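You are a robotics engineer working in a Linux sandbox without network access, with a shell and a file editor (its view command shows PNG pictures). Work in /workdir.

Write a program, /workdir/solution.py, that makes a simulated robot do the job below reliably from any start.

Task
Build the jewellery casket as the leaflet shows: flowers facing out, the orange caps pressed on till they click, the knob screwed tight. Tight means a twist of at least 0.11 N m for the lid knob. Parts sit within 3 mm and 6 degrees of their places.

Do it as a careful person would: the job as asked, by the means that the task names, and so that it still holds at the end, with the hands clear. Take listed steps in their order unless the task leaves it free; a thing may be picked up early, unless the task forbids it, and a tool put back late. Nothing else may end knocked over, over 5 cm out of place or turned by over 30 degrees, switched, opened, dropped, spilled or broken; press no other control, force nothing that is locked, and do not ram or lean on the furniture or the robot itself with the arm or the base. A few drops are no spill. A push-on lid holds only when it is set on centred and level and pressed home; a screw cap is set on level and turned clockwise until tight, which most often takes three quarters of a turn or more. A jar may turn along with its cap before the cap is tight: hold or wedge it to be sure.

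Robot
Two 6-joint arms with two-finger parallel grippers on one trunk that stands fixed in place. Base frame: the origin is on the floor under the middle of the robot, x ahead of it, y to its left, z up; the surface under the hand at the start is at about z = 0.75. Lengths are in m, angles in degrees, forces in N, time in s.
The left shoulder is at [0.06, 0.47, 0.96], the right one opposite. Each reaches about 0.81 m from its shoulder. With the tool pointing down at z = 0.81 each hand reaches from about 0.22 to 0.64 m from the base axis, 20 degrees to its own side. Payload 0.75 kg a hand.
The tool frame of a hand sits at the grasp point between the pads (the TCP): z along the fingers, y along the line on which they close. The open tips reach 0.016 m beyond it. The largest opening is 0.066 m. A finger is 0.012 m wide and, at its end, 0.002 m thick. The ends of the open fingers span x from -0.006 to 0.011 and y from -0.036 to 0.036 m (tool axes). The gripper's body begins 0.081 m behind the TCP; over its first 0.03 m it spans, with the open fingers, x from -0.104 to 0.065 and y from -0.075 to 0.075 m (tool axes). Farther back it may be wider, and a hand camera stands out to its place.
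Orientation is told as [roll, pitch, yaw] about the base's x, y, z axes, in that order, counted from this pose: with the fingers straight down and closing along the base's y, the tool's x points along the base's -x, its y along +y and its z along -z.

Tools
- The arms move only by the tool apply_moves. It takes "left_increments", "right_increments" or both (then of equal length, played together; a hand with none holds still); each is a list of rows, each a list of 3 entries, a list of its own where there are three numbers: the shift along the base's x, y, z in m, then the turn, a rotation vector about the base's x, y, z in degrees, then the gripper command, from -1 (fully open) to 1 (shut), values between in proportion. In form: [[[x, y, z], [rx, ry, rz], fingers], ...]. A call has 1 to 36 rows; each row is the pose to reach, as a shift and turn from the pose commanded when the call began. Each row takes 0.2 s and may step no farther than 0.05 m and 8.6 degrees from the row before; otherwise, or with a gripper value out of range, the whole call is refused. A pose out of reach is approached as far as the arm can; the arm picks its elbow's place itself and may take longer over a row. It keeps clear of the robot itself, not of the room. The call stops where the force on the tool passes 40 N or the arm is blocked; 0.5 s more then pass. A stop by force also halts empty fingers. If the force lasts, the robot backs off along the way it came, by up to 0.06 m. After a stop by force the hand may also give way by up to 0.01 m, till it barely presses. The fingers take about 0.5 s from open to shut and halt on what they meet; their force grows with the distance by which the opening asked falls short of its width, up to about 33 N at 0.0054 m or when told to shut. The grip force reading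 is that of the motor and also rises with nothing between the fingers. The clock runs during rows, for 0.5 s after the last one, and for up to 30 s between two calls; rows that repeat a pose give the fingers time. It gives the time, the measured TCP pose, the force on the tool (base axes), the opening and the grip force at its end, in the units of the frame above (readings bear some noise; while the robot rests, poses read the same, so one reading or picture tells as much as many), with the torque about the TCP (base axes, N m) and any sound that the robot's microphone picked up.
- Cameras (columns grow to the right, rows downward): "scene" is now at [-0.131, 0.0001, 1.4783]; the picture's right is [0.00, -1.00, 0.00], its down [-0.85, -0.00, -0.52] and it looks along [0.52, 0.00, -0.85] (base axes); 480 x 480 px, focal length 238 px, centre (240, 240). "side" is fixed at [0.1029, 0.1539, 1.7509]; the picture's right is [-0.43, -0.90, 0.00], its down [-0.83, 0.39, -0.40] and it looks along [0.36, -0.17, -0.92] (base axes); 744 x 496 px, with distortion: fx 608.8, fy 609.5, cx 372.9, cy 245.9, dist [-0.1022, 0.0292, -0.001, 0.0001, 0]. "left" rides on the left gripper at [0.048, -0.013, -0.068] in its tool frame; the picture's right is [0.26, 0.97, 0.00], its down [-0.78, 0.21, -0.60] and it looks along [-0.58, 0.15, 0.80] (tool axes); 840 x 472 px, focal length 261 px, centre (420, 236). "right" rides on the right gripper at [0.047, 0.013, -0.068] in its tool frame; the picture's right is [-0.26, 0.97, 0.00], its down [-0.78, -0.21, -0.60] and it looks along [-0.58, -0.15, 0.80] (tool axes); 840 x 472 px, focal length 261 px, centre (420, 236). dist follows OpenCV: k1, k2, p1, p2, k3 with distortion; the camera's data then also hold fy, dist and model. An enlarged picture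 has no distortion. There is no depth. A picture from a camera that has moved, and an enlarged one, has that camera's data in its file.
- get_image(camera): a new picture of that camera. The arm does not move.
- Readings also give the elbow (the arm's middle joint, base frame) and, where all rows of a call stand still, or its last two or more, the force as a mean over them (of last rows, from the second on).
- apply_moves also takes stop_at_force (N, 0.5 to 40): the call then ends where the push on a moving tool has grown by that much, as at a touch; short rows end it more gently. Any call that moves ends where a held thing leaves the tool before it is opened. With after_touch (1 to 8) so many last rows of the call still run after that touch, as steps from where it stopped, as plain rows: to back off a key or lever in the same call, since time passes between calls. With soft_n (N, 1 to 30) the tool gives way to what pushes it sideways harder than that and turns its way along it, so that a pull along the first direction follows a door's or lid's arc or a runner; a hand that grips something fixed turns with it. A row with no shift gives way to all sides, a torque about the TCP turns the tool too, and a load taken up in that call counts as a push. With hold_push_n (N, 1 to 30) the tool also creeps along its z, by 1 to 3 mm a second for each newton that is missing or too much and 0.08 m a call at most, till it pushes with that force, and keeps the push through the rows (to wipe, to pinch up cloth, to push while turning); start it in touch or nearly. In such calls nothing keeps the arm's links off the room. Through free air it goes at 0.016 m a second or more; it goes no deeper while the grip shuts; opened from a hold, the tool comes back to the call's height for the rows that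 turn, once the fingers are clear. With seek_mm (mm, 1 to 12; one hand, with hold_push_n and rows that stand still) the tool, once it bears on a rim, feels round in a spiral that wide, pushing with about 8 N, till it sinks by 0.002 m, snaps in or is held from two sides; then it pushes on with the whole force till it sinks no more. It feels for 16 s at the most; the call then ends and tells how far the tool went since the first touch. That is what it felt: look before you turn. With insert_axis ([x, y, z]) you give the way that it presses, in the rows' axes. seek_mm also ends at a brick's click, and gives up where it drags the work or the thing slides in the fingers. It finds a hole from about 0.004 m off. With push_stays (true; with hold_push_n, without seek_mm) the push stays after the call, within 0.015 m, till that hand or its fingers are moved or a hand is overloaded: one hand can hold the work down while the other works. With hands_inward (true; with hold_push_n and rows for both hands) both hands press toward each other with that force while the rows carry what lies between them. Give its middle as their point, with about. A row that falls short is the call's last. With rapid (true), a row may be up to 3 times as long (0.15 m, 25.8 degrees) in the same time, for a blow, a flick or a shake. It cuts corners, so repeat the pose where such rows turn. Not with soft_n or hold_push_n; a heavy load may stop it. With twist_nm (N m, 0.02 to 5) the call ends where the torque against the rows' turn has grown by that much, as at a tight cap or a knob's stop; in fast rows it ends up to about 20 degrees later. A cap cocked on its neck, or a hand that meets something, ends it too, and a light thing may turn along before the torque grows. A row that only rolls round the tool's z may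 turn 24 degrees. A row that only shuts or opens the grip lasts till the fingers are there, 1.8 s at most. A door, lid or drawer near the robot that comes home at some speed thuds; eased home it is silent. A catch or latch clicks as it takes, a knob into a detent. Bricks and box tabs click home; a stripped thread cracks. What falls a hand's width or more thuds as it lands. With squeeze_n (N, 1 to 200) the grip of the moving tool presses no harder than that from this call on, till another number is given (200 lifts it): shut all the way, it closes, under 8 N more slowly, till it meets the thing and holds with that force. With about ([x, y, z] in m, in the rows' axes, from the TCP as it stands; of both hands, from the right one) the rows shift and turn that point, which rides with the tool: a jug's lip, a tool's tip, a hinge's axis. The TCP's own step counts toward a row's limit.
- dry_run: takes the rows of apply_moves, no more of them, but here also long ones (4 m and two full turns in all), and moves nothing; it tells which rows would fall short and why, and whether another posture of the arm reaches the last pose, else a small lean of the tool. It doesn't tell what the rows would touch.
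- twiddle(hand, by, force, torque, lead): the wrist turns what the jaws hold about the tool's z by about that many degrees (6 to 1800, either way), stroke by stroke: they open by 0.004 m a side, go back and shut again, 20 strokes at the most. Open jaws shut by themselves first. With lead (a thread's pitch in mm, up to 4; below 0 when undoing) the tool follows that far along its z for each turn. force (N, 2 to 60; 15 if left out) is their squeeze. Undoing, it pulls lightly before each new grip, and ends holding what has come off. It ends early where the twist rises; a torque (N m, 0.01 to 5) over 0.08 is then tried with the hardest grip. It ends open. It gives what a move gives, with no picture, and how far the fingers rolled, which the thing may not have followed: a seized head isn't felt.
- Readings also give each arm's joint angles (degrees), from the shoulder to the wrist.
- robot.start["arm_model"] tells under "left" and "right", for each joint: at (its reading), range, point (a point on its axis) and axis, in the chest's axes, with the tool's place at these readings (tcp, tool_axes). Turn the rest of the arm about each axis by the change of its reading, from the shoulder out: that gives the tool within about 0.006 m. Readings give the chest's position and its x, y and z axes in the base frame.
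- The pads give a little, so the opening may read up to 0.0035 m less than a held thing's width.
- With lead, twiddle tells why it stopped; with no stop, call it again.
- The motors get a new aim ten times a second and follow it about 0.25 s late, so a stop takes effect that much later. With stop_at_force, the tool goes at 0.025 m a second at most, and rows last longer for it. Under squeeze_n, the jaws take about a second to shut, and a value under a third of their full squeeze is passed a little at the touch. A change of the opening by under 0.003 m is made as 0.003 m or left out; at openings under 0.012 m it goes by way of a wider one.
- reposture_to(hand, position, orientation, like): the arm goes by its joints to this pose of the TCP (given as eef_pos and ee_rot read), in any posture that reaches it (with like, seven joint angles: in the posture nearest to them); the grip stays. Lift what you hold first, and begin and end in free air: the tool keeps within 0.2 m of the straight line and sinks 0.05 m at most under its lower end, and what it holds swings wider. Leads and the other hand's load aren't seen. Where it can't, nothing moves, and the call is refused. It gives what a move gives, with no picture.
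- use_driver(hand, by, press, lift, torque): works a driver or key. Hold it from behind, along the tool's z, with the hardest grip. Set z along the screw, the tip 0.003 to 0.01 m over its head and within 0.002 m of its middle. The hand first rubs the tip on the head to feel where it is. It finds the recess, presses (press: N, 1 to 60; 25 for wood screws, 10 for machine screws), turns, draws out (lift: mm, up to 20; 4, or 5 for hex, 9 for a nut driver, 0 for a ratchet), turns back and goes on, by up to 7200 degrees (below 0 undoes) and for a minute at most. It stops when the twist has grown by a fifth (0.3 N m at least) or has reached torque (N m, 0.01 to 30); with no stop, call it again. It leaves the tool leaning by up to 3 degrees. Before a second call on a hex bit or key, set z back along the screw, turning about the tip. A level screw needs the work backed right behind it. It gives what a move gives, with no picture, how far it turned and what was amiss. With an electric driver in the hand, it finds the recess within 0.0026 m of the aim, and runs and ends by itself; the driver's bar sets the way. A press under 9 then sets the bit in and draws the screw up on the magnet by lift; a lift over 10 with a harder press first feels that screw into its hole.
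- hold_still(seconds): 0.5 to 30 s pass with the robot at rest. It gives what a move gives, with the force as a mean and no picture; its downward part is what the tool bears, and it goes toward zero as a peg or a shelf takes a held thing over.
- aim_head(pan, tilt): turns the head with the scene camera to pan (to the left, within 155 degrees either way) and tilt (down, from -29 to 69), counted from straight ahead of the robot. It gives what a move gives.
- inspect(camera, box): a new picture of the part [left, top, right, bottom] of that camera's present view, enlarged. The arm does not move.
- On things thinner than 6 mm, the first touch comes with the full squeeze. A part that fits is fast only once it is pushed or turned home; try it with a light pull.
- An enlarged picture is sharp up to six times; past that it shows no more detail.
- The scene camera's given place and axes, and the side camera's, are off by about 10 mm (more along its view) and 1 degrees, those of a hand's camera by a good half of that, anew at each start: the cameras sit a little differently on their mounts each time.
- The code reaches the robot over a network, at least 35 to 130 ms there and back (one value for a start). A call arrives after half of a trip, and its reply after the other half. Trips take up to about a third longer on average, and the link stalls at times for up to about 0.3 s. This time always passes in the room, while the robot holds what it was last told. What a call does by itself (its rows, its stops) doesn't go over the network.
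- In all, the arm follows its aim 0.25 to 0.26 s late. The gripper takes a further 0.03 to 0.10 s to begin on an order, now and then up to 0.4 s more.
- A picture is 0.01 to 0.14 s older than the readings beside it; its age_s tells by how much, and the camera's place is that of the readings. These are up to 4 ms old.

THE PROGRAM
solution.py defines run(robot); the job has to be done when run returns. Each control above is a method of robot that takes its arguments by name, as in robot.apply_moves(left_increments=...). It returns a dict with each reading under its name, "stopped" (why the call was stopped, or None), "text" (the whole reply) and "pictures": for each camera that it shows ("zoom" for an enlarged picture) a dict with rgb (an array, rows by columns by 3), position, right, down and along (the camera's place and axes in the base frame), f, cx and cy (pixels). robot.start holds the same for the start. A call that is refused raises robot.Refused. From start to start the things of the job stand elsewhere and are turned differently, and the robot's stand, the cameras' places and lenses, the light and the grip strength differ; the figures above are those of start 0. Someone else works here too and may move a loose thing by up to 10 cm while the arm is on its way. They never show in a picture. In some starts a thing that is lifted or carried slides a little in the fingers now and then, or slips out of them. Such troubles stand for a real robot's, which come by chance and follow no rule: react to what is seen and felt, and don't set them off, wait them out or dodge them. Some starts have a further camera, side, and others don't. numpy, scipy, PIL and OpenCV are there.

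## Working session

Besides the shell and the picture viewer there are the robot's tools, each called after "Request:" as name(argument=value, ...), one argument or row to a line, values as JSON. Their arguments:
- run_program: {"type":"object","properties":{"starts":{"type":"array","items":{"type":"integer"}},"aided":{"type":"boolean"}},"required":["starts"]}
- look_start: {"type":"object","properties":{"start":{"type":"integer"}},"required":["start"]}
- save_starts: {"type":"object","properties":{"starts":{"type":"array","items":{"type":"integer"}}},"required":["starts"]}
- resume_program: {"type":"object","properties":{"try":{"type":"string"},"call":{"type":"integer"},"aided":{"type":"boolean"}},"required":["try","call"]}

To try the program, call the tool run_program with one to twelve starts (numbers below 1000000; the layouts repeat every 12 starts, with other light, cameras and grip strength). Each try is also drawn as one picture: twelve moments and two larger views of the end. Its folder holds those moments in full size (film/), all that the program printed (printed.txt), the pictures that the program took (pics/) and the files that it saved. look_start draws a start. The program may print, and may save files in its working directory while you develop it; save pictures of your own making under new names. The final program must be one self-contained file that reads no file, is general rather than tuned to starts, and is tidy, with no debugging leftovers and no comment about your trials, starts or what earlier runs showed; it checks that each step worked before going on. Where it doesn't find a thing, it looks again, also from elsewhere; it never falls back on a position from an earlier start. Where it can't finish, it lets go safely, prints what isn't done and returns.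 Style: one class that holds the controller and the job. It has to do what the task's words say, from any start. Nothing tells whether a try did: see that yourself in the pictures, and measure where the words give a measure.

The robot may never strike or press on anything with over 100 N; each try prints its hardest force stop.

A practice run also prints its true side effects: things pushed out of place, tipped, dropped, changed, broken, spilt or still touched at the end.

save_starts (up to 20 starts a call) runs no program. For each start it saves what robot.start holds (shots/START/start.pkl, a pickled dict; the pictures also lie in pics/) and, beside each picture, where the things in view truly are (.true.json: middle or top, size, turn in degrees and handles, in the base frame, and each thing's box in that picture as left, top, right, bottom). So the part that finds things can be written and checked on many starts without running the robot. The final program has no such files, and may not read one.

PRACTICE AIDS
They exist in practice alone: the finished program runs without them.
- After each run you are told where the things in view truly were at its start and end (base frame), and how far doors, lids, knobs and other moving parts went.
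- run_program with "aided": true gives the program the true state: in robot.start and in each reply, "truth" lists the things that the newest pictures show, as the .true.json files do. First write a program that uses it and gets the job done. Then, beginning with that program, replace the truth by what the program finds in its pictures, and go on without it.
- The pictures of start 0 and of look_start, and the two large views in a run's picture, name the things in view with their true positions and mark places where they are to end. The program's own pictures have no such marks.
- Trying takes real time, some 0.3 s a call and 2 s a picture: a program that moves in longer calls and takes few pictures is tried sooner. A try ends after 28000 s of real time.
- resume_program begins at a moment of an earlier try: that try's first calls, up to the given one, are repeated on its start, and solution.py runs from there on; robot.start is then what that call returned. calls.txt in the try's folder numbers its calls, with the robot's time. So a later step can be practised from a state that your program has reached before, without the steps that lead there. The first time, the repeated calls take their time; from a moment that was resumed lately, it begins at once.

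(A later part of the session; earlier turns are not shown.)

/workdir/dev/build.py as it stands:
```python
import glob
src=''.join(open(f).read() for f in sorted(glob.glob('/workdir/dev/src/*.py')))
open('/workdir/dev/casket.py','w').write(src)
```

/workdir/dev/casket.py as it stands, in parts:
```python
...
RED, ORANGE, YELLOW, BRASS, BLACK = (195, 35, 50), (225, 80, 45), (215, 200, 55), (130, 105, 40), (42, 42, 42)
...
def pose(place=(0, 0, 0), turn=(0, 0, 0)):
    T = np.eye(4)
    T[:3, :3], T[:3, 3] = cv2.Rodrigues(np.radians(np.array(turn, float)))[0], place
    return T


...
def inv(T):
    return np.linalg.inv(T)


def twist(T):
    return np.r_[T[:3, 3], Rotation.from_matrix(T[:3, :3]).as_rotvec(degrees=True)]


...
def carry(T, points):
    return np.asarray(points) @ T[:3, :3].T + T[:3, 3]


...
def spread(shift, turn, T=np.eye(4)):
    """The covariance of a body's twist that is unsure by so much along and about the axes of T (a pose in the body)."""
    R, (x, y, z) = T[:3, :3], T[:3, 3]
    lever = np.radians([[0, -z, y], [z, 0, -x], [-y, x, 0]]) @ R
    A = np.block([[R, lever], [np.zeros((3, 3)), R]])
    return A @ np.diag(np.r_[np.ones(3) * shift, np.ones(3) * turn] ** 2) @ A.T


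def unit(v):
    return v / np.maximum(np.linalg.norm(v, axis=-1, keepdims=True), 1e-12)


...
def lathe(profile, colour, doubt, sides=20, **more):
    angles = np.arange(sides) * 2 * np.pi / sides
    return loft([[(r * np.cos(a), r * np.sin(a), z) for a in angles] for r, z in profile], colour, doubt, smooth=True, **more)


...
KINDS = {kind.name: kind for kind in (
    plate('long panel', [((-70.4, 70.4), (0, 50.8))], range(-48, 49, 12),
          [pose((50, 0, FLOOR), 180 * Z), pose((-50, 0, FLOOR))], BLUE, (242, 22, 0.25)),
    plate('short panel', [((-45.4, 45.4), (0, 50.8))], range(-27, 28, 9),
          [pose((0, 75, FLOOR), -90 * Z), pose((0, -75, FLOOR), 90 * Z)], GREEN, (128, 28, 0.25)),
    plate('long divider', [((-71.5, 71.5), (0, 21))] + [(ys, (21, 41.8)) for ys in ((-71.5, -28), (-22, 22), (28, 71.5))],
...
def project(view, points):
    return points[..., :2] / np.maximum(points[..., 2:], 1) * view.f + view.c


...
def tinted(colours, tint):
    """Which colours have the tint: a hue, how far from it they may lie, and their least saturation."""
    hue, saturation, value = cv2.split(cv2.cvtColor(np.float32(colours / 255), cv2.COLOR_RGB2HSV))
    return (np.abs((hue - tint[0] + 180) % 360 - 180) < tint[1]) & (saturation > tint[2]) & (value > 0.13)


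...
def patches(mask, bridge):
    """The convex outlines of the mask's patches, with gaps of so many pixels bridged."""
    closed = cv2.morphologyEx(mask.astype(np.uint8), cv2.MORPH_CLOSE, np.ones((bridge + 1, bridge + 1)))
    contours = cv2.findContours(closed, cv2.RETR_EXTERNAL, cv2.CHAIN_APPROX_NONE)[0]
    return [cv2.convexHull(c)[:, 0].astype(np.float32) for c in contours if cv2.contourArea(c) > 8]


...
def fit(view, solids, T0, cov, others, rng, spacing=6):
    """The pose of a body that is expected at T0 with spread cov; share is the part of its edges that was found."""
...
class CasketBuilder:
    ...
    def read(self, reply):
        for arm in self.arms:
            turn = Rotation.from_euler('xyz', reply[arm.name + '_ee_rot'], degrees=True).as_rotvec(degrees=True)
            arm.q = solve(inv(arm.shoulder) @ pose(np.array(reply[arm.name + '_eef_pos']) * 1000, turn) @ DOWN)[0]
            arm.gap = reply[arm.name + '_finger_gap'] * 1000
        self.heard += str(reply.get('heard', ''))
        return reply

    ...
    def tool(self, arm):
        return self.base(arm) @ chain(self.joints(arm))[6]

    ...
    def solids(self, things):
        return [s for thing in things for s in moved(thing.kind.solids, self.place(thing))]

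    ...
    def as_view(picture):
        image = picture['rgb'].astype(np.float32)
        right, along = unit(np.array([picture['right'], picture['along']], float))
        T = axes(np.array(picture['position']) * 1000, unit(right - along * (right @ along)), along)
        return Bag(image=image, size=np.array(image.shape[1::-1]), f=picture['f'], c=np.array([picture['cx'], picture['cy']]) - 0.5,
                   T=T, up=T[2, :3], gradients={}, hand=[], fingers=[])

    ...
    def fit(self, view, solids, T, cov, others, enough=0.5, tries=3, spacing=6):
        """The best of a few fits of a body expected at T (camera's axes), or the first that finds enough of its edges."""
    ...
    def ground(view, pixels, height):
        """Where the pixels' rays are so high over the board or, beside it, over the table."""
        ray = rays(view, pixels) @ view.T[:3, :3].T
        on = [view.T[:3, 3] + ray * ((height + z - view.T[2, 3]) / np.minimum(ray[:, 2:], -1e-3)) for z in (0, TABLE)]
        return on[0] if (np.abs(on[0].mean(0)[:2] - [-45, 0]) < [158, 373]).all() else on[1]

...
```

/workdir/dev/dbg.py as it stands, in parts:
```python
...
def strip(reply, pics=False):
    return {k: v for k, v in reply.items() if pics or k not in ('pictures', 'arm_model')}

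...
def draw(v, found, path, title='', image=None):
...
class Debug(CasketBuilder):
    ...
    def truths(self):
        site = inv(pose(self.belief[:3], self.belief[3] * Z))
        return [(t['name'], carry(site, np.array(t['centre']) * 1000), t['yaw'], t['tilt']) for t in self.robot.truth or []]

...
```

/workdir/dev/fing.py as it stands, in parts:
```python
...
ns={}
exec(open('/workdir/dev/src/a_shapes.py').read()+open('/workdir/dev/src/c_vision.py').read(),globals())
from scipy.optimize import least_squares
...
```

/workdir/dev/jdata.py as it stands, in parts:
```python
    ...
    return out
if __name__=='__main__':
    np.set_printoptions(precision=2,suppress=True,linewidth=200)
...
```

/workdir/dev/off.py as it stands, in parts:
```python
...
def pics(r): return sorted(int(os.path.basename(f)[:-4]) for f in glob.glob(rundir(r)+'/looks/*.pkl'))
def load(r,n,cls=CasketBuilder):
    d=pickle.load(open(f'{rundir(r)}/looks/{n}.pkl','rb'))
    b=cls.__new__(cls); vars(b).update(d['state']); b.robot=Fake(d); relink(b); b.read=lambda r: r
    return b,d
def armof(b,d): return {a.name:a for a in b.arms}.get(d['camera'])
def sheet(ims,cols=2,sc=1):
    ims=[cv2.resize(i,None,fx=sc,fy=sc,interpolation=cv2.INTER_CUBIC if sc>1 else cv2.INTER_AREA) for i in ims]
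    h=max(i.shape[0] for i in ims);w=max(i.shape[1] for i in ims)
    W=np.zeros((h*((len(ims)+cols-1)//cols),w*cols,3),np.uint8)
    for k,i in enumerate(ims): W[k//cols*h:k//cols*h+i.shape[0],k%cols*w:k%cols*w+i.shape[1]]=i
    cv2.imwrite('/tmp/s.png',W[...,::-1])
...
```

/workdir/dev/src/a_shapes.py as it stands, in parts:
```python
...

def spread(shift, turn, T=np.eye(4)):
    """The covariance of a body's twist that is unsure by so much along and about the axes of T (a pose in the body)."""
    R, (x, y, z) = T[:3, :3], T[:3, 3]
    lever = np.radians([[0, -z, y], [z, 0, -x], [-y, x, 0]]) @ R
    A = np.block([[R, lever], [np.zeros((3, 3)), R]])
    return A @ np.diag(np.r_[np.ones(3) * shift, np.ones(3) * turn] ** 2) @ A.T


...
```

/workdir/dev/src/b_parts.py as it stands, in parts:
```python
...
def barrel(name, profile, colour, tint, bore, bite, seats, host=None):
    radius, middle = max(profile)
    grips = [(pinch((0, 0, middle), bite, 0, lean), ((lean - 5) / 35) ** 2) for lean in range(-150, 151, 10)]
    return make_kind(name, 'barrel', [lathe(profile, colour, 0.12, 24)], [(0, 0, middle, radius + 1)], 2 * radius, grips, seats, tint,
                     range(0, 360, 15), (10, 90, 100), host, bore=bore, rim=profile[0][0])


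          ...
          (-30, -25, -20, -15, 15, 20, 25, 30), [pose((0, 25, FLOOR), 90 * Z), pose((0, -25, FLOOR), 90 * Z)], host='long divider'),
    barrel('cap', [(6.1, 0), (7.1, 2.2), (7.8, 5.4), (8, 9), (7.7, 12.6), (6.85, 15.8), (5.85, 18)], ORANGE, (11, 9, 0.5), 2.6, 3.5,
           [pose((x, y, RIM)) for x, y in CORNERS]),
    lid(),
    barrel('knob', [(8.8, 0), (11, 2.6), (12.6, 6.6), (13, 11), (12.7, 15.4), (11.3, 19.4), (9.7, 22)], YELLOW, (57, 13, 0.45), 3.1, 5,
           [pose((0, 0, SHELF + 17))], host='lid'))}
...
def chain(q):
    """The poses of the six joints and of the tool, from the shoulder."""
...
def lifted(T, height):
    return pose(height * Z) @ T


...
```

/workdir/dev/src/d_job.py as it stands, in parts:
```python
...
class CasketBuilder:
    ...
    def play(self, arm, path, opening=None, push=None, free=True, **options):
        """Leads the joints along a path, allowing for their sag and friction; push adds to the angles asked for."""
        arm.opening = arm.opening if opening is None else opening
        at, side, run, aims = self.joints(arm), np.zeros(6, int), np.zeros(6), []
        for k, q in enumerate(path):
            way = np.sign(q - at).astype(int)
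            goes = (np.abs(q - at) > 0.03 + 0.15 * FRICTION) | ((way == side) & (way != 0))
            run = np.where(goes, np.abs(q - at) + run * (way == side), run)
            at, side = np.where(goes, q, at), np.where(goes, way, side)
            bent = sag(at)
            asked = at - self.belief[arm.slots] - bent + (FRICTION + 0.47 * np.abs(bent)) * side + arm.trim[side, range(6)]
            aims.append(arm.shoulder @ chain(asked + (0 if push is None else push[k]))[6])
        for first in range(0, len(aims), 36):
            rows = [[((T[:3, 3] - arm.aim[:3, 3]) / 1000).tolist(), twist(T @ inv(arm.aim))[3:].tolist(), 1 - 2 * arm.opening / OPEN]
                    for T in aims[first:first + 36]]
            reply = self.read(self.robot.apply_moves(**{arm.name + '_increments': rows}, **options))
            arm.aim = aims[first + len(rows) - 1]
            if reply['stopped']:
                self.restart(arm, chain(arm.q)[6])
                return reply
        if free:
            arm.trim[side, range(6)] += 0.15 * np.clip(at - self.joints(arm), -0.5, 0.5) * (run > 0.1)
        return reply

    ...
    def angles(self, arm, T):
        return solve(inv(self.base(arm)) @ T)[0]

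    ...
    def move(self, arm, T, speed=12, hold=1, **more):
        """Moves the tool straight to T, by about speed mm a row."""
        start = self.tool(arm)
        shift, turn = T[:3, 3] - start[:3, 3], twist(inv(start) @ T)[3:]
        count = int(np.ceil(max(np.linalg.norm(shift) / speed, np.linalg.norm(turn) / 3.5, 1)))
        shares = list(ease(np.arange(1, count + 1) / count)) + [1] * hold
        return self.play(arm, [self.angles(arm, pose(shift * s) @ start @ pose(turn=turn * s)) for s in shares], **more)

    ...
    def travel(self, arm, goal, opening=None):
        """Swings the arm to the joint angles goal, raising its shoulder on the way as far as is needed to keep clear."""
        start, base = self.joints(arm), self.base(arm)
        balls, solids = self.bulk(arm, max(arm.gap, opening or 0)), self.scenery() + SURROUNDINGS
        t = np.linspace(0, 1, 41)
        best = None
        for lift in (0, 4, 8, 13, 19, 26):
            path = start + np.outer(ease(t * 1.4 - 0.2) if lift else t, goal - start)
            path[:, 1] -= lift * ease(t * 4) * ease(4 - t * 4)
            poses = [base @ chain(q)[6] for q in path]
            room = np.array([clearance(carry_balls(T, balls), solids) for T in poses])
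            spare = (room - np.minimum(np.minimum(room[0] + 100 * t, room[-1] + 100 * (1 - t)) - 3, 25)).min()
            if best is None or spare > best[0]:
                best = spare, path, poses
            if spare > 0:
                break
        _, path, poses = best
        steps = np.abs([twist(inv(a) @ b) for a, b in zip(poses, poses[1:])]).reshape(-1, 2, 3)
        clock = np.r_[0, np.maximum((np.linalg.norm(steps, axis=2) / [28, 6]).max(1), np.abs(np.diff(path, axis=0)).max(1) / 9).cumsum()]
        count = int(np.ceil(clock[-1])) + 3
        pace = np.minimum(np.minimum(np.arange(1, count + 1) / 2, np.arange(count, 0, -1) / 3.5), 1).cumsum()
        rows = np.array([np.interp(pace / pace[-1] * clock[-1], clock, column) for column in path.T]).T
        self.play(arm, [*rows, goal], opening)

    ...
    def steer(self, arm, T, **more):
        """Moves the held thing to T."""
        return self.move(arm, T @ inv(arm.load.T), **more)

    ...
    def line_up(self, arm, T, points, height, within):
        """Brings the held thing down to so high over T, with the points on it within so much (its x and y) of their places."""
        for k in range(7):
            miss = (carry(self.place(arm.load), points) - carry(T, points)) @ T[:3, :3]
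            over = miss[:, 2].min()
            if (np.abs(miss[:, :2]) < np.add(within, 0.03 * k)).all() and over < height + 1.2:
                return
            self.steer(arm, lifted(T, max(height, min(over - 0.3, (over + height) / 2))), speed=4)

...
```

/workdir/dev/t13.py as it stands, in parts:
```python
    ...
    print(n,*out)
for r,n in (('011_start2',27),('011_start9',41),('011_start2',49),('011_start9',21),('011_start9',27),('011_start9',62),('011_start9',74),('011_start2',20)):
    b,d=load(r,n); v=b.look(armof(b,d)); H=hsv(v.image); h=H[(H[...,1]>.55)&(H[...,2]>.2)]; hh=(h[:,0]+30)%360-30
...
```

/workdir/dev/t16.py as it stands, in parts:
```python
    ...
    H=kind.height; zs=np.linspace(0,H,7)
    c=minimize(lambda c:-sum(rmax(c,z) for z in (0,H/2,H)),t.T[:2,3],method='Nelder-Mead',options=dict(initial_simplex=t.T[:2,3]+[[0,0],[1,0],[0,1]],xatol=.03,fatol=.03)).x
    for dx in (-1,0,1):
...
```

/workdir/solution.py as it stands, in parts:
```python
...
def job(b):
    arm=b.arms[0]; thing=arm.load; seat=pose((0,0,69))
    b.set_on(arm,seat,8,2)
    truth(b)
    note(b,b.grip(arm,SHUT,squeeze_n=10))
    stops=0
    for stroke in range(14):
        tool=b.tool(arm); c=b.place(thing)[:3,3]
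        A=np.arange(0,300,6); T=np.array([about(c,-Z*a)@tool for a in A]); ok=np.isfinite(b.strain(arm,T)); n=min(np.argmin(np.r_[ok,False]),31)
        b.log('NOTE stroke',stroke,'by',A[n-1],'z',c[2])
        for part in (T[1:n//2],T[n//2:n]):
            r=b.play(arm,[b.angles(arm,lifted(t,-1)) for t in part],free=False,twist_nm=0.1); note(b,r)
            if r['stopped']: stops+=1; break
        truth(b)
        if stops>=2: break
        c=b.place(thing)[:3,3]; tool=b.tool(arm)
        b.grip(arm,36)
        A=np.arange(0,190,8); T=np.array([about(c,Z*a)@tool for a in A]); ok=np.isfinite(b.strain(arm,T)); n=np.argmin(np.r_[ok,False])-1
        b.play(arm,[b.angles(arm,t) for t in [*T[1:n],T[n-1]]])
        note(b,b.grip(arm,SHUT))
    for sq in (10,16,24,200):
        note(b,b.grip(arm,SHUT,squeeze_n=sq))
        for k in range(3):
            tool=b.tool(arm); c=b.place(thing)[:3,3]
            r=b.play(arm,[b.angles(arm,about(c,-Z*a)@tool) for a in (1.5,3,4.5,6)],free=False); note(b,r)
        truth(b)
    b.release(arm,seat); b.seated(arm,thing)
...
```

View /tmp/s.png

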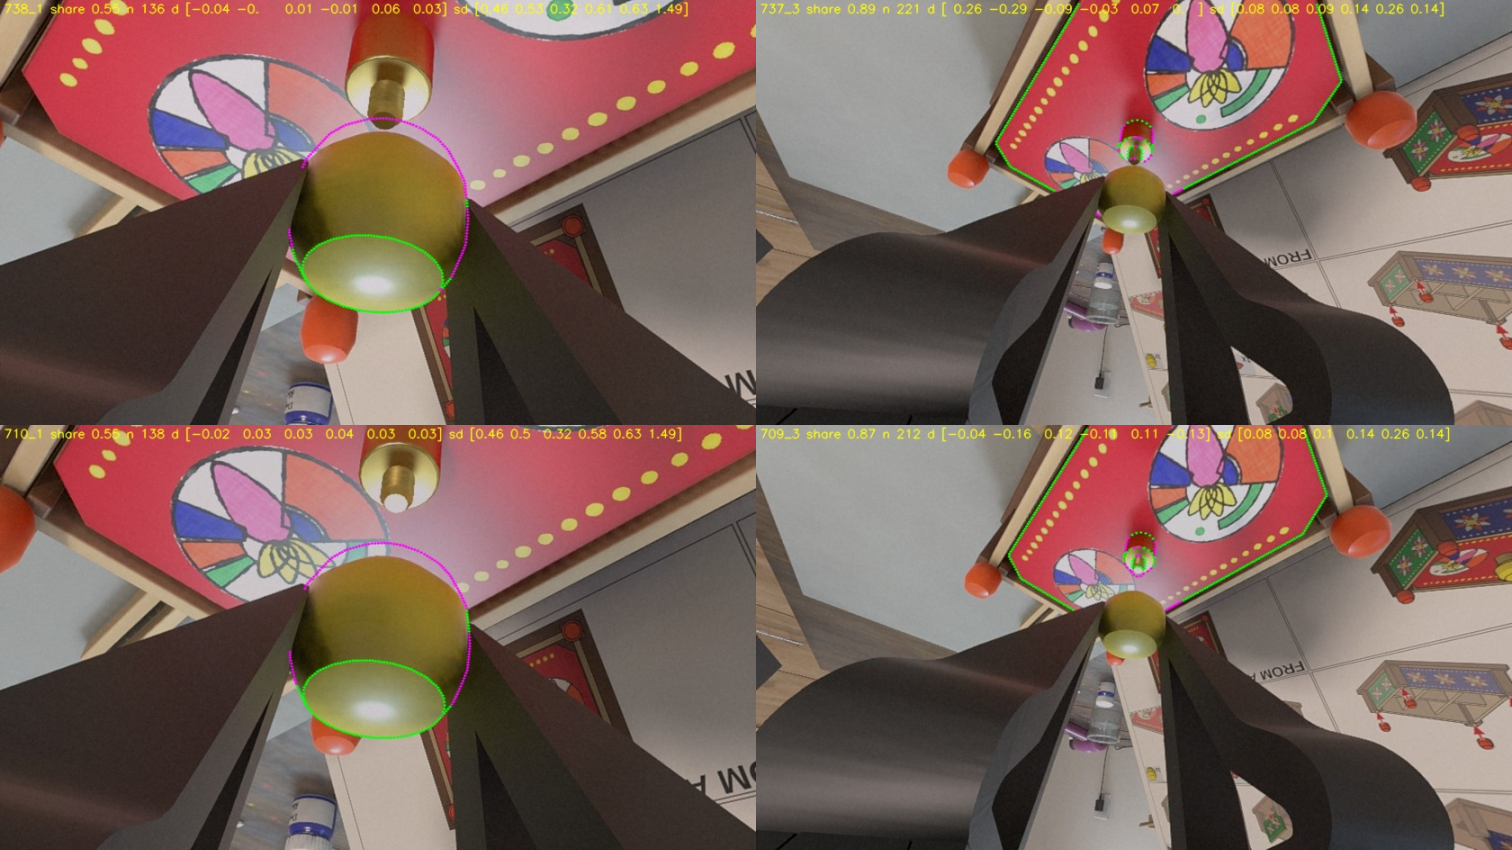

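```bash
cd /workdir/dev; sed -i "s/t\['yaw'\], t\['tilt'\]/t.get('yaw'), t.get('tilt')/" dbg.py; cat > t17.py <<'E'
from off import *
def view_at(run,n):
    b,d=load(run,n); arm=armof(b,d); v=b.as_view(list(d['reply']['pictures'].values())[0]); v.T=b.tool(arm)@arm.mount; v.up=inv(v.T)[:3,2]
    return b,arm,v
if __name__=='__main__':
  ims=[]
  for run,ns in (('011_start2',pics('011_start2')),('013',(695,698,705,710))):
    for n in ns:
        b,d=load(run,n)
        if d['camera']=='scene': continue
        b,arm,v=view_at(run,n); P=patches(tinted(v.image,(57,13,.3)),2)
        if not P: continue
        h=max(P,key=cv2.contourArea); x,y,w,hh=cv2.boundingRect(h)
        if w<45 or not .6<w/hh<1.6 or cv2.contourArea(h)<.7*w*hh: continue
        s=int(max(w,hh)*.7); cx,cy=x+w//2,y+hh//2
        im=cv2.resize(cv2.getRectSubPix(v.image.astype(np.uint8),(2*s,2*s),(cx,cy)),(380,380),interpolation=cv2.INTER_CUBIC)
        cv2.putText(im,f'{run} {n} w{w}',(4,14),0,.5,(255,0,0)); ims.append(im)
  sheet(ims[:12],4,1); print(len(ims))
E
python3 t17.py
```

```text
3
```

View /tmp/s.png

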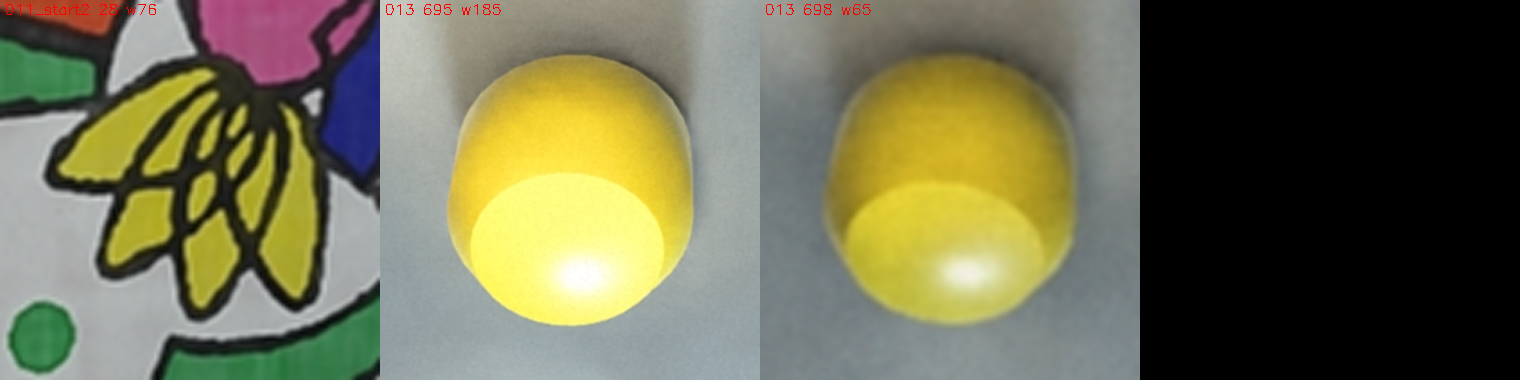

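```bash
cd /workdir/dev; cat > t18.py <<'E'
from t17 import *
from scipy.optimize import least_squares
ring=np.array([(np.cos(a),np.sin(a),0) for a in np.arange(96)*np.pi/48])
def contour(mask):
    m=cv2.morphologyEx(mask.astype(np.uint8),cv2.MORPH_CLOSE,np.ones((5,5))); c=max(cv2.findContours(m,cv2.RETR_EXTERNAL,cv2.CHAIN_APPROX_NONE)[0],key=cv2.contourArea)
    return c[::3,0].astype(float)
def dist(uv,pts):
    h=cv2.convexHull(uv.astype(np.float32),returnPoints=False)[:,0]; P=uv[h]; e=unit(np.roll(P,-1,0)-P); n=e[:,::-1]*[1,-1]; n*=np.sign(((P-P.mean(0))*n).sum(1))[:,None]
    return (pts@n.T-(P*n).sum(1)).max(1)+.5
b,arm,v=view_at('013',695)
im=v.image; sil=contour((im[...,1]-im[...,2]>25)&(im[...,0]>im[...,2]+30))
top=contour((im[...,1]>243)&(im[...,0]>240))
for N in (2,3,5):
    def prof(p): return np.c_[p[3:5+N],np.r_[0,p[5+N:],22]]
    def res(p):
        pr=prof(p); pts=[project(v,carry(inv(v.T),ring*r+[p[0],p[1],z+p[2]])) for r,z in pr]
        return np.r_[dist(np.vstack(pts),sil),dist(pts[-1],top),(p[2]+1)*2,(pr[:,0].max()-13)*20,(pr[0,0]-8.8)*1]
    z=np.linspace(0,22,N+2); p=np.r_[-88,-188,0,8.8,[13]*N,9.7,z[1:-1]]
    r=least_squares(res,p,loss='soft_l1',diff_step=1e-3); print(N,r.x[:3],prof(r.x).round(2).tolist(),np.abs(r.fun).mean())
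    o=im.astype(np.uint8).copy()
E
python3 t18.py; python3 - <<'E'
import sys; sys.path.insert(0,'/workdir/dev')
from t17 import *
ims=[]
for run,n in (('011_start9',k) for k in pics('011_start9')):
    b,d=load(run,n)
    if d['region'] is not None and d['camera']!='scene': ims.append(list(d['reply']['pictures'].values())[0]['rgb'][:,180:660])
for run,n in [('011_start2',k) for k in pics('011_start2')][-6:]+[('012_start5',491),('012_start5',477),('013',608)]:
    try: b,d=load(run,n)
    except Exception: continue
    if d['region'] is not None and d['camera']!='scene': ims.append(list(d['reply']['pictures'].values())[0]['rgb'][:,180:660])
print(len(ims)); sheet(ims[-8:],4,.8)
E
```

```text
2 [ -88.68 -187.24   -1.74] [[8.64, 0.0], [12.78, 6.8], [12.96, 17.01], [9.91, 22.0]] 0.4643453956781501
3 [ -88.75 -187.17   -1.63] [[8.61, 0.0], [12.72, 6.74], [12.86, 9.3], [12.93, 17.05], [9.9, 22.0]] 0.4598820891158431
5 [ -88.71 -187.21   -1.69] [[8.62, 0.0], [12.33, 6.06], [12.74, 6.75], [12.89, 10.98], [12.97, 16.13], [12.89, 17.16], [9.9, 22.0]] 0.46021275893723645
19
```

View /tmp/s.png

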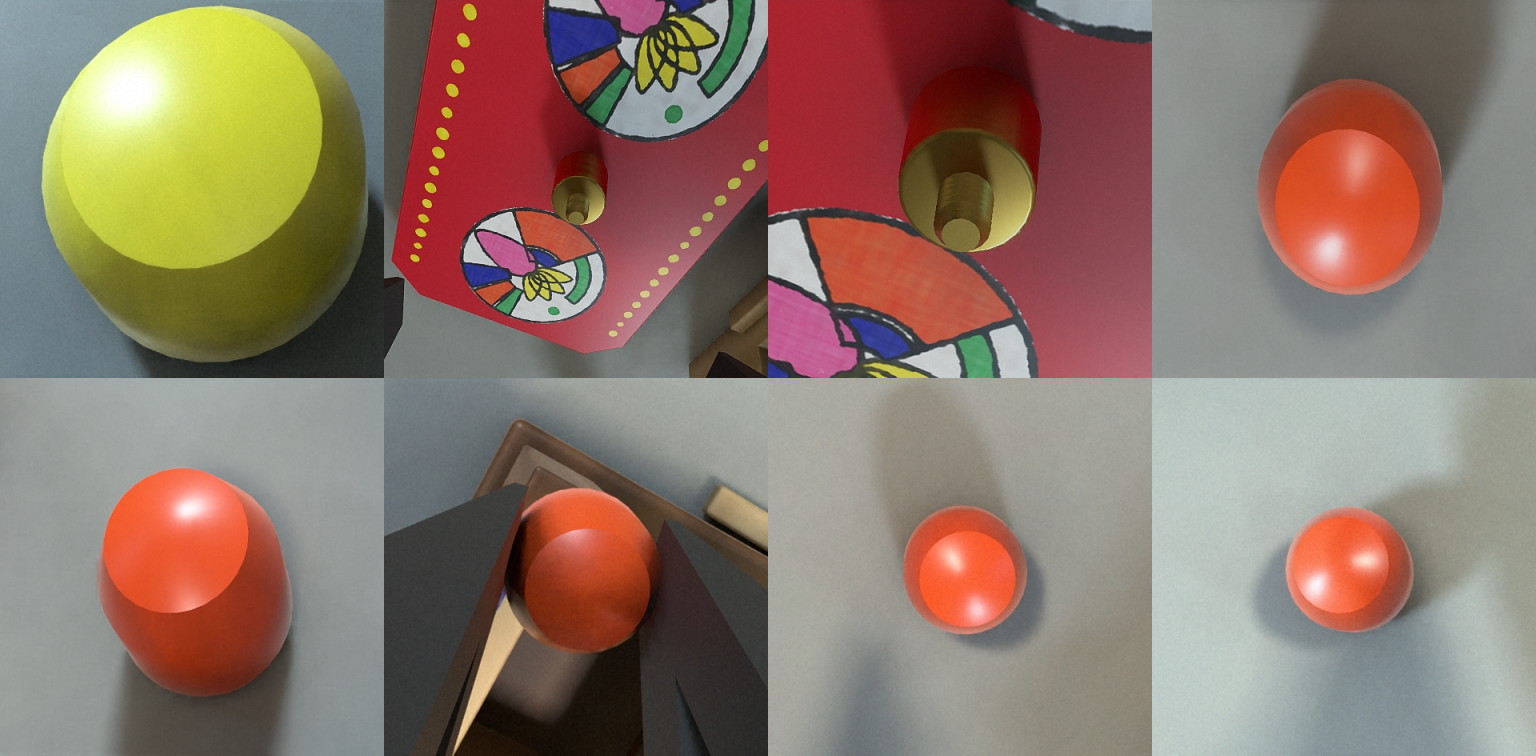

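```bash
cd /workdir/dev; cat > t19.py <<'E'
from t17 import *
from scipy.optimize import minimize
import casket
def cases(name,items):
    out=[]; kind=KINDS[name]
    for run,n in items:
        b,arm,v=view_at(run,n); h=max(patches(tinted(v.image,(kind.tint[0],kind.tint[1],.3)),2),key=cv2.contourArea)
        c=b.ground(v,h,kind.height/2).mean(0); out.append((run,n,v,pose((c[0],c[1],c[2]-kind.height/2))))
    return out
def score(prof,name,C,show=False):
    S=[lathe(prof,ORANGE if name=='cap' else YELLOW,.03,40)]; tot=0; ims=[]
    for k,(run,n,v,T) in enumerate(C):
        f=casket.fit(v,S,inv(v.T)@T,spread((.6,.6,.8),(.7,.7,.01)) if not show else spread((2,2,.8),(.7,.7,.01)),[],np.random.default_rng(0),4)
        r=(f.marks.offset-f.marks.shift)*f.marks.points[:,2]/v.f; tot+=np.minimum(np.abs(r),.5).mean()
        if show:
            P=v.T@f.T; print(run,n,twist(P),f.share); C[k]=(run,n,v,pose((*P[:2,3],T[2,3]))); u=project(v,f.T[:3,3]).astype(int); ims.append(draw(v,f,None)[:,max(u[0]-236,0):max(u[0]-236,0)+472])
    return ims if show else tot/len(C)
z=[n for n in pics('011_start2') if load('011_start2',n)[1]['region'] is not None and load('011_start2',n)[1]['camera']!='scene']; print(z)
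out=[]
for name,items,R,H,p0 in (('knob',[('013',695),('011_start2',z[-5])],13,22,[8.8,6,17,9.8]),('cap',[('011_start2',z[-2]),('011_start2',z[-1]),('012_start5',477),('013',608)],8,18,[6,4.5,14,5.9])):
    C=cases(name,items); P=lambda p:[(p[0],0),(R,p[1]),(R,p[2]),(p[3],H)]
    for _ in range(2): score(P(p0),name,C,True)
    r=minimize(lambda p:score(P(p),name,C),p0,method='Nelder-Mead',options=dict(initial_simplex=np.array(p0)+np.vstack([np.zeros(4),np.diag([.5,1,1,.2])]),maxfev=120))
    print(name,r.x,r.fun,'old',score([(np.hypot(*c[:2]),c[2]) for c in KINDS[name].solids[0].corners[::24]],name,C)); out+=score(P(r.x),name,C,True)
sheet(out,3,1)
E
python3 t19.py | tail -24
```

```text
[21, 28, 29, 35, 36, 42, 43, 50, 56]
013 695 [ -87.54 -188.4    -3.44    0.56    0.66   -0.  ] 0.7165775401069518
011_start2 36 [-124.47  259.52   -0.17   -0.04    0.39   -0.  ] 0.03414634146341464
013 695 [ -87.53 -188.41   -3.44    0.55    0.63   -0.  ] 0.7165775401069518
011_start2 36 [-117.76  262.1    -1.46   -0.08   -0.62    0.01] 0.28289473684210525
knob [ 8.86  6.99 16.46  9.92] 0.20807225798187812 old 0.3091668801292798
013 695 [ -88.13 -187.73   -2.22   -0.51   -0.7    -0.  ] 0.9010416666666666
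011_start2 36 [-117.62  262.05   -0.6     0.26   -0.7     0.01] 0.3
011_start2 50 [ -98.47 -155.07   -4.22   -0.14   -0.98    0.  ] 0.7602739726027398
011_start2 56 [ -98.4  -154.43   -2.53   -0.15   -1.7     0.  ] 0.7379310344827587
012_start5 477 [-121.28  -15.48   -3.45   -1.24   -1.15   -0.  ] 0.7094972067039106
013 608 [-135.06 -323.82   -3.69   -1.02    0.04   -0.  ] 0.7637362637362637
011_start2 50 [ -98.47 -155.07   -4.22   -0.14   -0.98    0.  ] 0.7602739726027398
011_start2 56 [ -98.39 -154.43   -2.53   -0.15   -1.7     0.  ] 0.7379310344827587
012_start5 477 [-121.28  -15.48   -3.45   -1.24   -1.15   -0.  ] 0.7150837988826816
013 608 [-135.06 -323.82   -3.69   -1.01    0.04   -0.  ] 0.7637362637362637
cap [ 5.91  5.1  12.98  6.05] 0.036245208802193465 old 0.07686435301449362
011_start2 50 [ -98.71 -154.96   -3.07    0.27   -0.24    0.  ] 0.9793103448275862
011_start2 56 [ -98.48 -154.4    -3.35    0.24    0.05   -0.  ] 0.9744525547445255
012_start5 477 [-121.42  -15.33   -2.57   -0.57   -0.56   -0.  ] 0.9542857142857143
013 608 [-135.   -323.62   -2.63   -0.28   -0.34    0.  ] 0.9425287356321839
```

View /tmp/s.png

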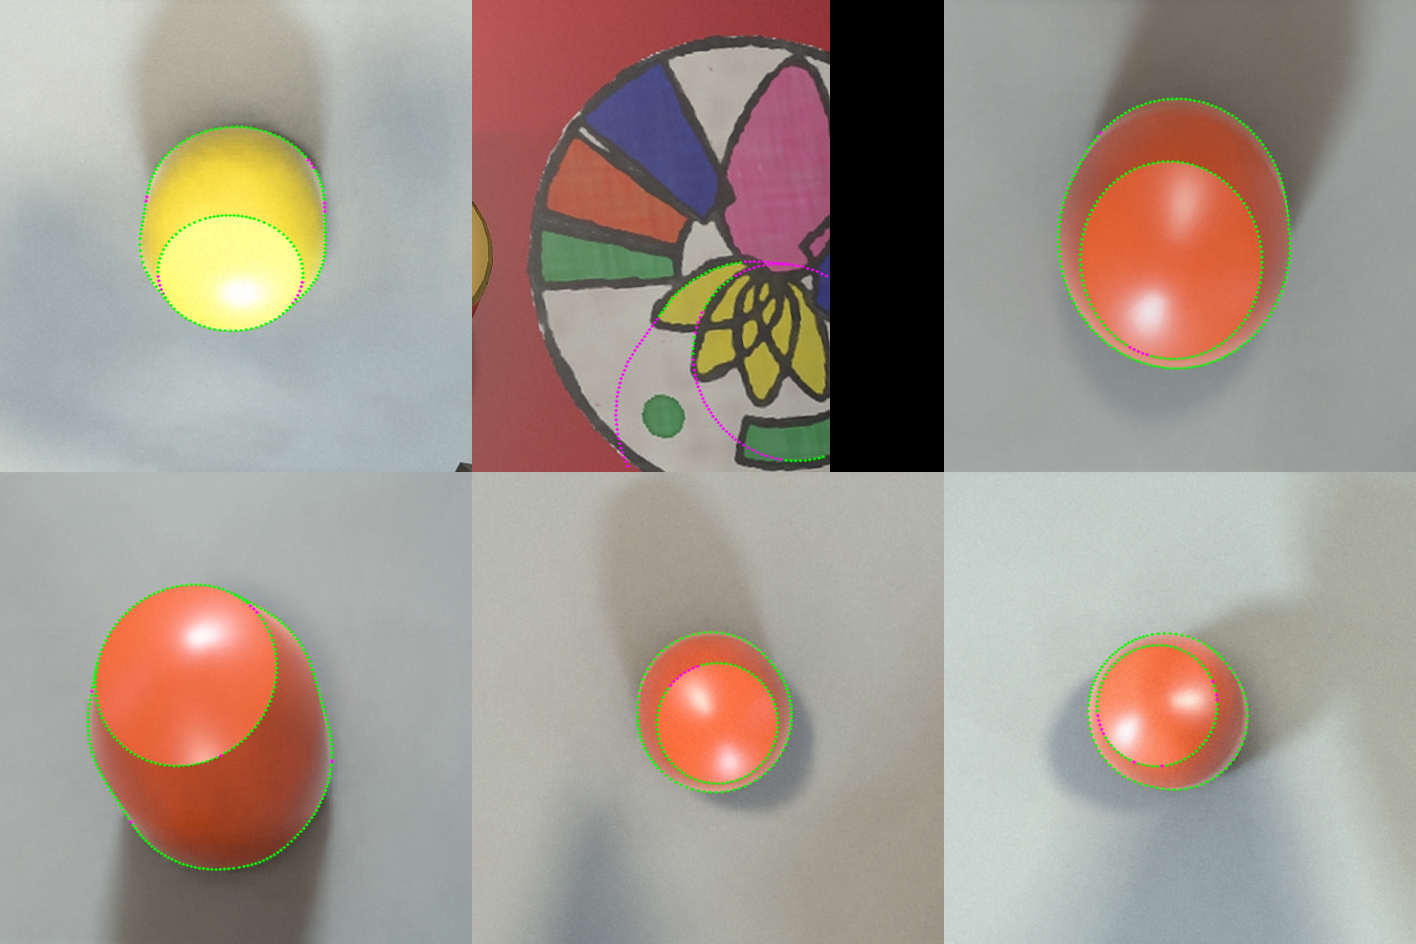

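```bash
cd /workdir/dev; python3 - <<'E'
s=open('t19.py').read()
s=s.replace("spread((.6,.6,.8),(.7,.7,.01)) if not show else spread((2,2,.8),(.7,.7,.01))","spread((.6,.6,.1),(.3,.3,.01)) if not show else spread((2,2,.1),(.3,.3,.01))")
s=s.replace("[('013',695),('011_start2',z[-5])],13,22,[8.8,6,17,9.8]","[('013',695),('013',698)],13,22,[8.8,6.5,16.5,9.7,12.75]").replace("8,18,[6,4.5,14,5.9]","8,18,[5.85,5,13,5.9,7.8]")
s=s.replace("(R,p[1]),(R,p[2])","(p[4],p[1]),(p[4],p[2])").replace("np.zeros(4),np.diag([.5,1,1,.2])","np.zeros(5),np.diag([.3,.6,.6,.1,.1])").replace("maxfev=120","maxfev=160")
open('t19.py','w').write(s)
E
python3 t19.py | grep -A4 "^knob\|^cap" | cut -c1-120
```

```text
knob [ 8.15  7.33 17.17  9.74 12.57] 0.13086723028892966 old 0.22290137105404384
013 695 [ -89.62 -186.15   -0.01    0.     -0.23    0.  ] 0.9479166666666666
013 698 [ -89.54 -185.73   -0.05    0.05   -0.03    0.  ] 0.6962025316455697
011_start2 50 [ -99.23 -154.74   -0.1     0.09   -0.38    0.  ] 0.9758620689655172
011_start2 56 [-100.36 -154.26   -0.15   -0.13    0.07   -0.  ] 0.6909090909090909
--
cap [ 5.4   5.75 13.16  5.88  7.8 ] 0.047144378686260695 old 0.10955784508901945
011_start2 50 [ -99.34 -154.7    -0.05    0.2    -0.1     0.  ] 0.9655172413793104
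011_start2 56 [-100.38 -154.21   -0.16    0.08    0.25   -0.  ] 0.8929889298892989
012_start5 477 [-121.84  -14.94    0.09   -0.28   -0.17   -0.  ] 0.9532163742690059
013 608 [-135.06 -323.07    0.08   -0.09   -0.26    0.  ] 0.9294117647058824
```

```bash
cd /workdir/dev; python3 - <<'E'
s=open('src/b_parts.py').read()
s=s.replace("[(6.1, 0), (7.1, 2.2), (7.8, 5.4), (8, 9), (7.7, 12.6), (6.85, 15.8), (5.85, 18)]","[(5.6, 0), (7.82, 5.5), (7.82, 13.1), (5.9, 18)]")
s=s.replace("[(8.8, 0), (11, 2.6), (12.6, 6.6), (13, 11), (12.7, 15.4), (11.3, 19.4), (9.7, 22)], YELLOW, (57, 13, 0.45)","[(8.4, 0), (12.65, 7), (12.65, 17), (9.75, 22)], YELLOW, (57, 13, 0.35)")
s=s.replace("    radius, middle = max(profile)\n","    radius, middle = profile[1][0], profile[-1][1] / 2\n")
s=s.replace("3.1, 5,\n","3.1, 3.5,\n").replace("2.6, 3.5,\n","2.6, 3,\n")
open('src/b_parts.py','w').write(s)
s=open('src/d_job.py').read()
s=s.replace("""            aims.append(arm.shoulder @ chain(asked + (0 if push is None else push[k]))[6])
""","""            aims += between(aims[-1] if aims else arm.aim, arm.shoulder @ chain(asked + (0 if push is None else push[k]))[6], 48, 8.4)
""")
s=s.replace("""        for k in range(7):
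            miss = (carry""","""        for k in range(5):
            miss = (carry""").replace("np.add(within, 0.03 * k)).all() and over < height + 1.2","np.add(within, 0.1 * k)).all() and over < height + 2.2")
s=s.replace("self.steer(arm, lifted(T, max(height, min(over - 0.3, (over + height) / 2))), speed=4)","self.steer(arm, lifted(T, height + max(over - height - 3, 0) / 2), speed=4)")
open('src/d_job.py','w').write(s)
s=open('src/a_shapes.py').read()
s=s.replace('''def spread(''','''def blend(A, B, share):
    return pose((B - A)[:3, 3] * share) @ A @ pose(turn=twist(inv(A) @ B)[3:] * share)


def steps(A, B, shift, turn):
    """How many steps of so much shift and turn lead from one pose to another."""
    return int(np.ceil(max(np.linalg.norm((B - A)[:3, 3]) / shift, np.linalg.norm(twist(inv(A) @ B)[3:]) / turn, 1)))


def between(A, B, shift, turn):
    count = steps(A, B, shift, turn)
    return [blend(A, B, k / count) for k in range(1, count + 1)]


def spread(''',1)
open('src/a_shapes.py','w').write(s)
s=open('src/d_job.py').read()
s=s.replace("""        shift, turn = T[:3, 3] - start[:3, 3], twist(inv(start) @ T)[3:]
        count = int(np.ceil(max(np.linalg.norm(shift) / speed, np.linalg.norm(turn) / 3.5, 1)))
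""","""        count = steps(start, T, speed, 3.5)
""").replace("self.angles(arm, pose(shift * s) @ start @ pose(turn=turn * s))","self.angles(arm, blend(start, T, s))")
s=s.replace("        steps = np.abs([twist","        strides = np.abs([twist").replace("np.linalg.norm(steps, axis=2)","np.linalg.norm(strides, axis=2)")
open('src/d_job.py','w').write(s)
E
python3 build.py; cd ..; sed -i 's/b.set_on(arm,seat,8,2)/b.set_on(arm,seat,8,1.5)/; s/np.arange(0,190,8)/np.arange(0,190,7.5)/' solution.py
```

```text
(no output)
```

Request:
resume_program(
  try="013_start5",
  call=706,
  aided=true,
)

```text
start 5: the program ran to its end; ended at 1246 s after 120 calls; force stops 0; side effects: none; picture: runs/015_start5/film.png
truly, at the start (base frame, m): long painted panel middle [0.506, 0.325, 0.783], turned -90.0 degrees; long painted panel middle [0.451, 0.325, 0.783], turned -90.0 degrees; short painted panel middle [0.506, -0.075, 0.783], turned -90.0 degrees; short painted panel middle [0.446, -0.075, 0.783], turned -90.0 degrees; long divider middle [0.396, 0.325, 0.779], turned -90.0 degrees; short divider middle [0.506, -0.2, 0.779], turned -90.0 degrees; short divider middle [0.446, -0.2, 0.779], turned -90.0 degrees; painted lid middle [0.308, 0.304, 0.78], turned -105.0 degrees; corner cap middle [0.301, -0.224, 0.767], turned 123.0 degrees; corner cap middle [0.398, -0.124, 0.767], turned 71.0 degrees; corner cap middle [0.334, 0.013, 0.767], turned -95.0 degrees; corner cap middle [0.357, -0.025, 0.767], turned 34.0 degrees; lid knob middle [0.348, -0.088, 0.769], turned -174.0 degrees; grey project board middle [0.391, 0.1, 0.759], turned -90.0 degrees; casket frame middle [0.436, 0.1, 0.792], turned -90.0 degrees; casket leaflet middle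 [0.64, 0.13, 0.874], turned -90.0 degrees
truly, at the end (base frame, m): long painted panel middle [0.483, 0.103, 0.793], turned 90.0 degrees; long painted panel middle [0.383, 0.103, 0.793], turned -90.0 degrees; short painted panel middle [0.433, 0.028, 0.793], turned 0.0 degrees; short painted panel middle [0.433, 0.178, 0.793], turned -180.0 degrees; painted lid middle [0.432, 0.104, 0.822], turned -90.0 degrees; corner cap middle [0.383, 0.178, 0.829], turned -34.0 degrees; corner cap middle [0.483, 0.178, 0.829], turned 2.0 degrees; corner cap middle [0.483, 0.028, 0.829], turned 82.0 degrees; corner cap middle [0.383, 0.028, 0.829], turned 38.0 degrees; lid knob middle [0.432, 0.104, 0.839], turned 26.0 degrees; casket frame middle [0.433, 0.103, 0.792], turned -90.0 degrees; grey project board middle [0.389, 0.102, 0.759], turned -90.0 degrees; casket leaflet middle [0.64, 0.13, 0.874], turned -90.0 degrees; polishing cloth middle [0.371, -0.555, 0.768], its own corners [[0.303, -0.48, 0.755], [0.285, -0.563, 0.756], [0.452, -0.577, 0.751], [0.412, -0.457, 0.751]], 24% lying open; blue paint jar lid middle [0.625, -0.175, 0.785], turned -80.0 degrees; blue paint jar middle [0.625, -0.175, 0.768], turned -80.0 degrees
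```

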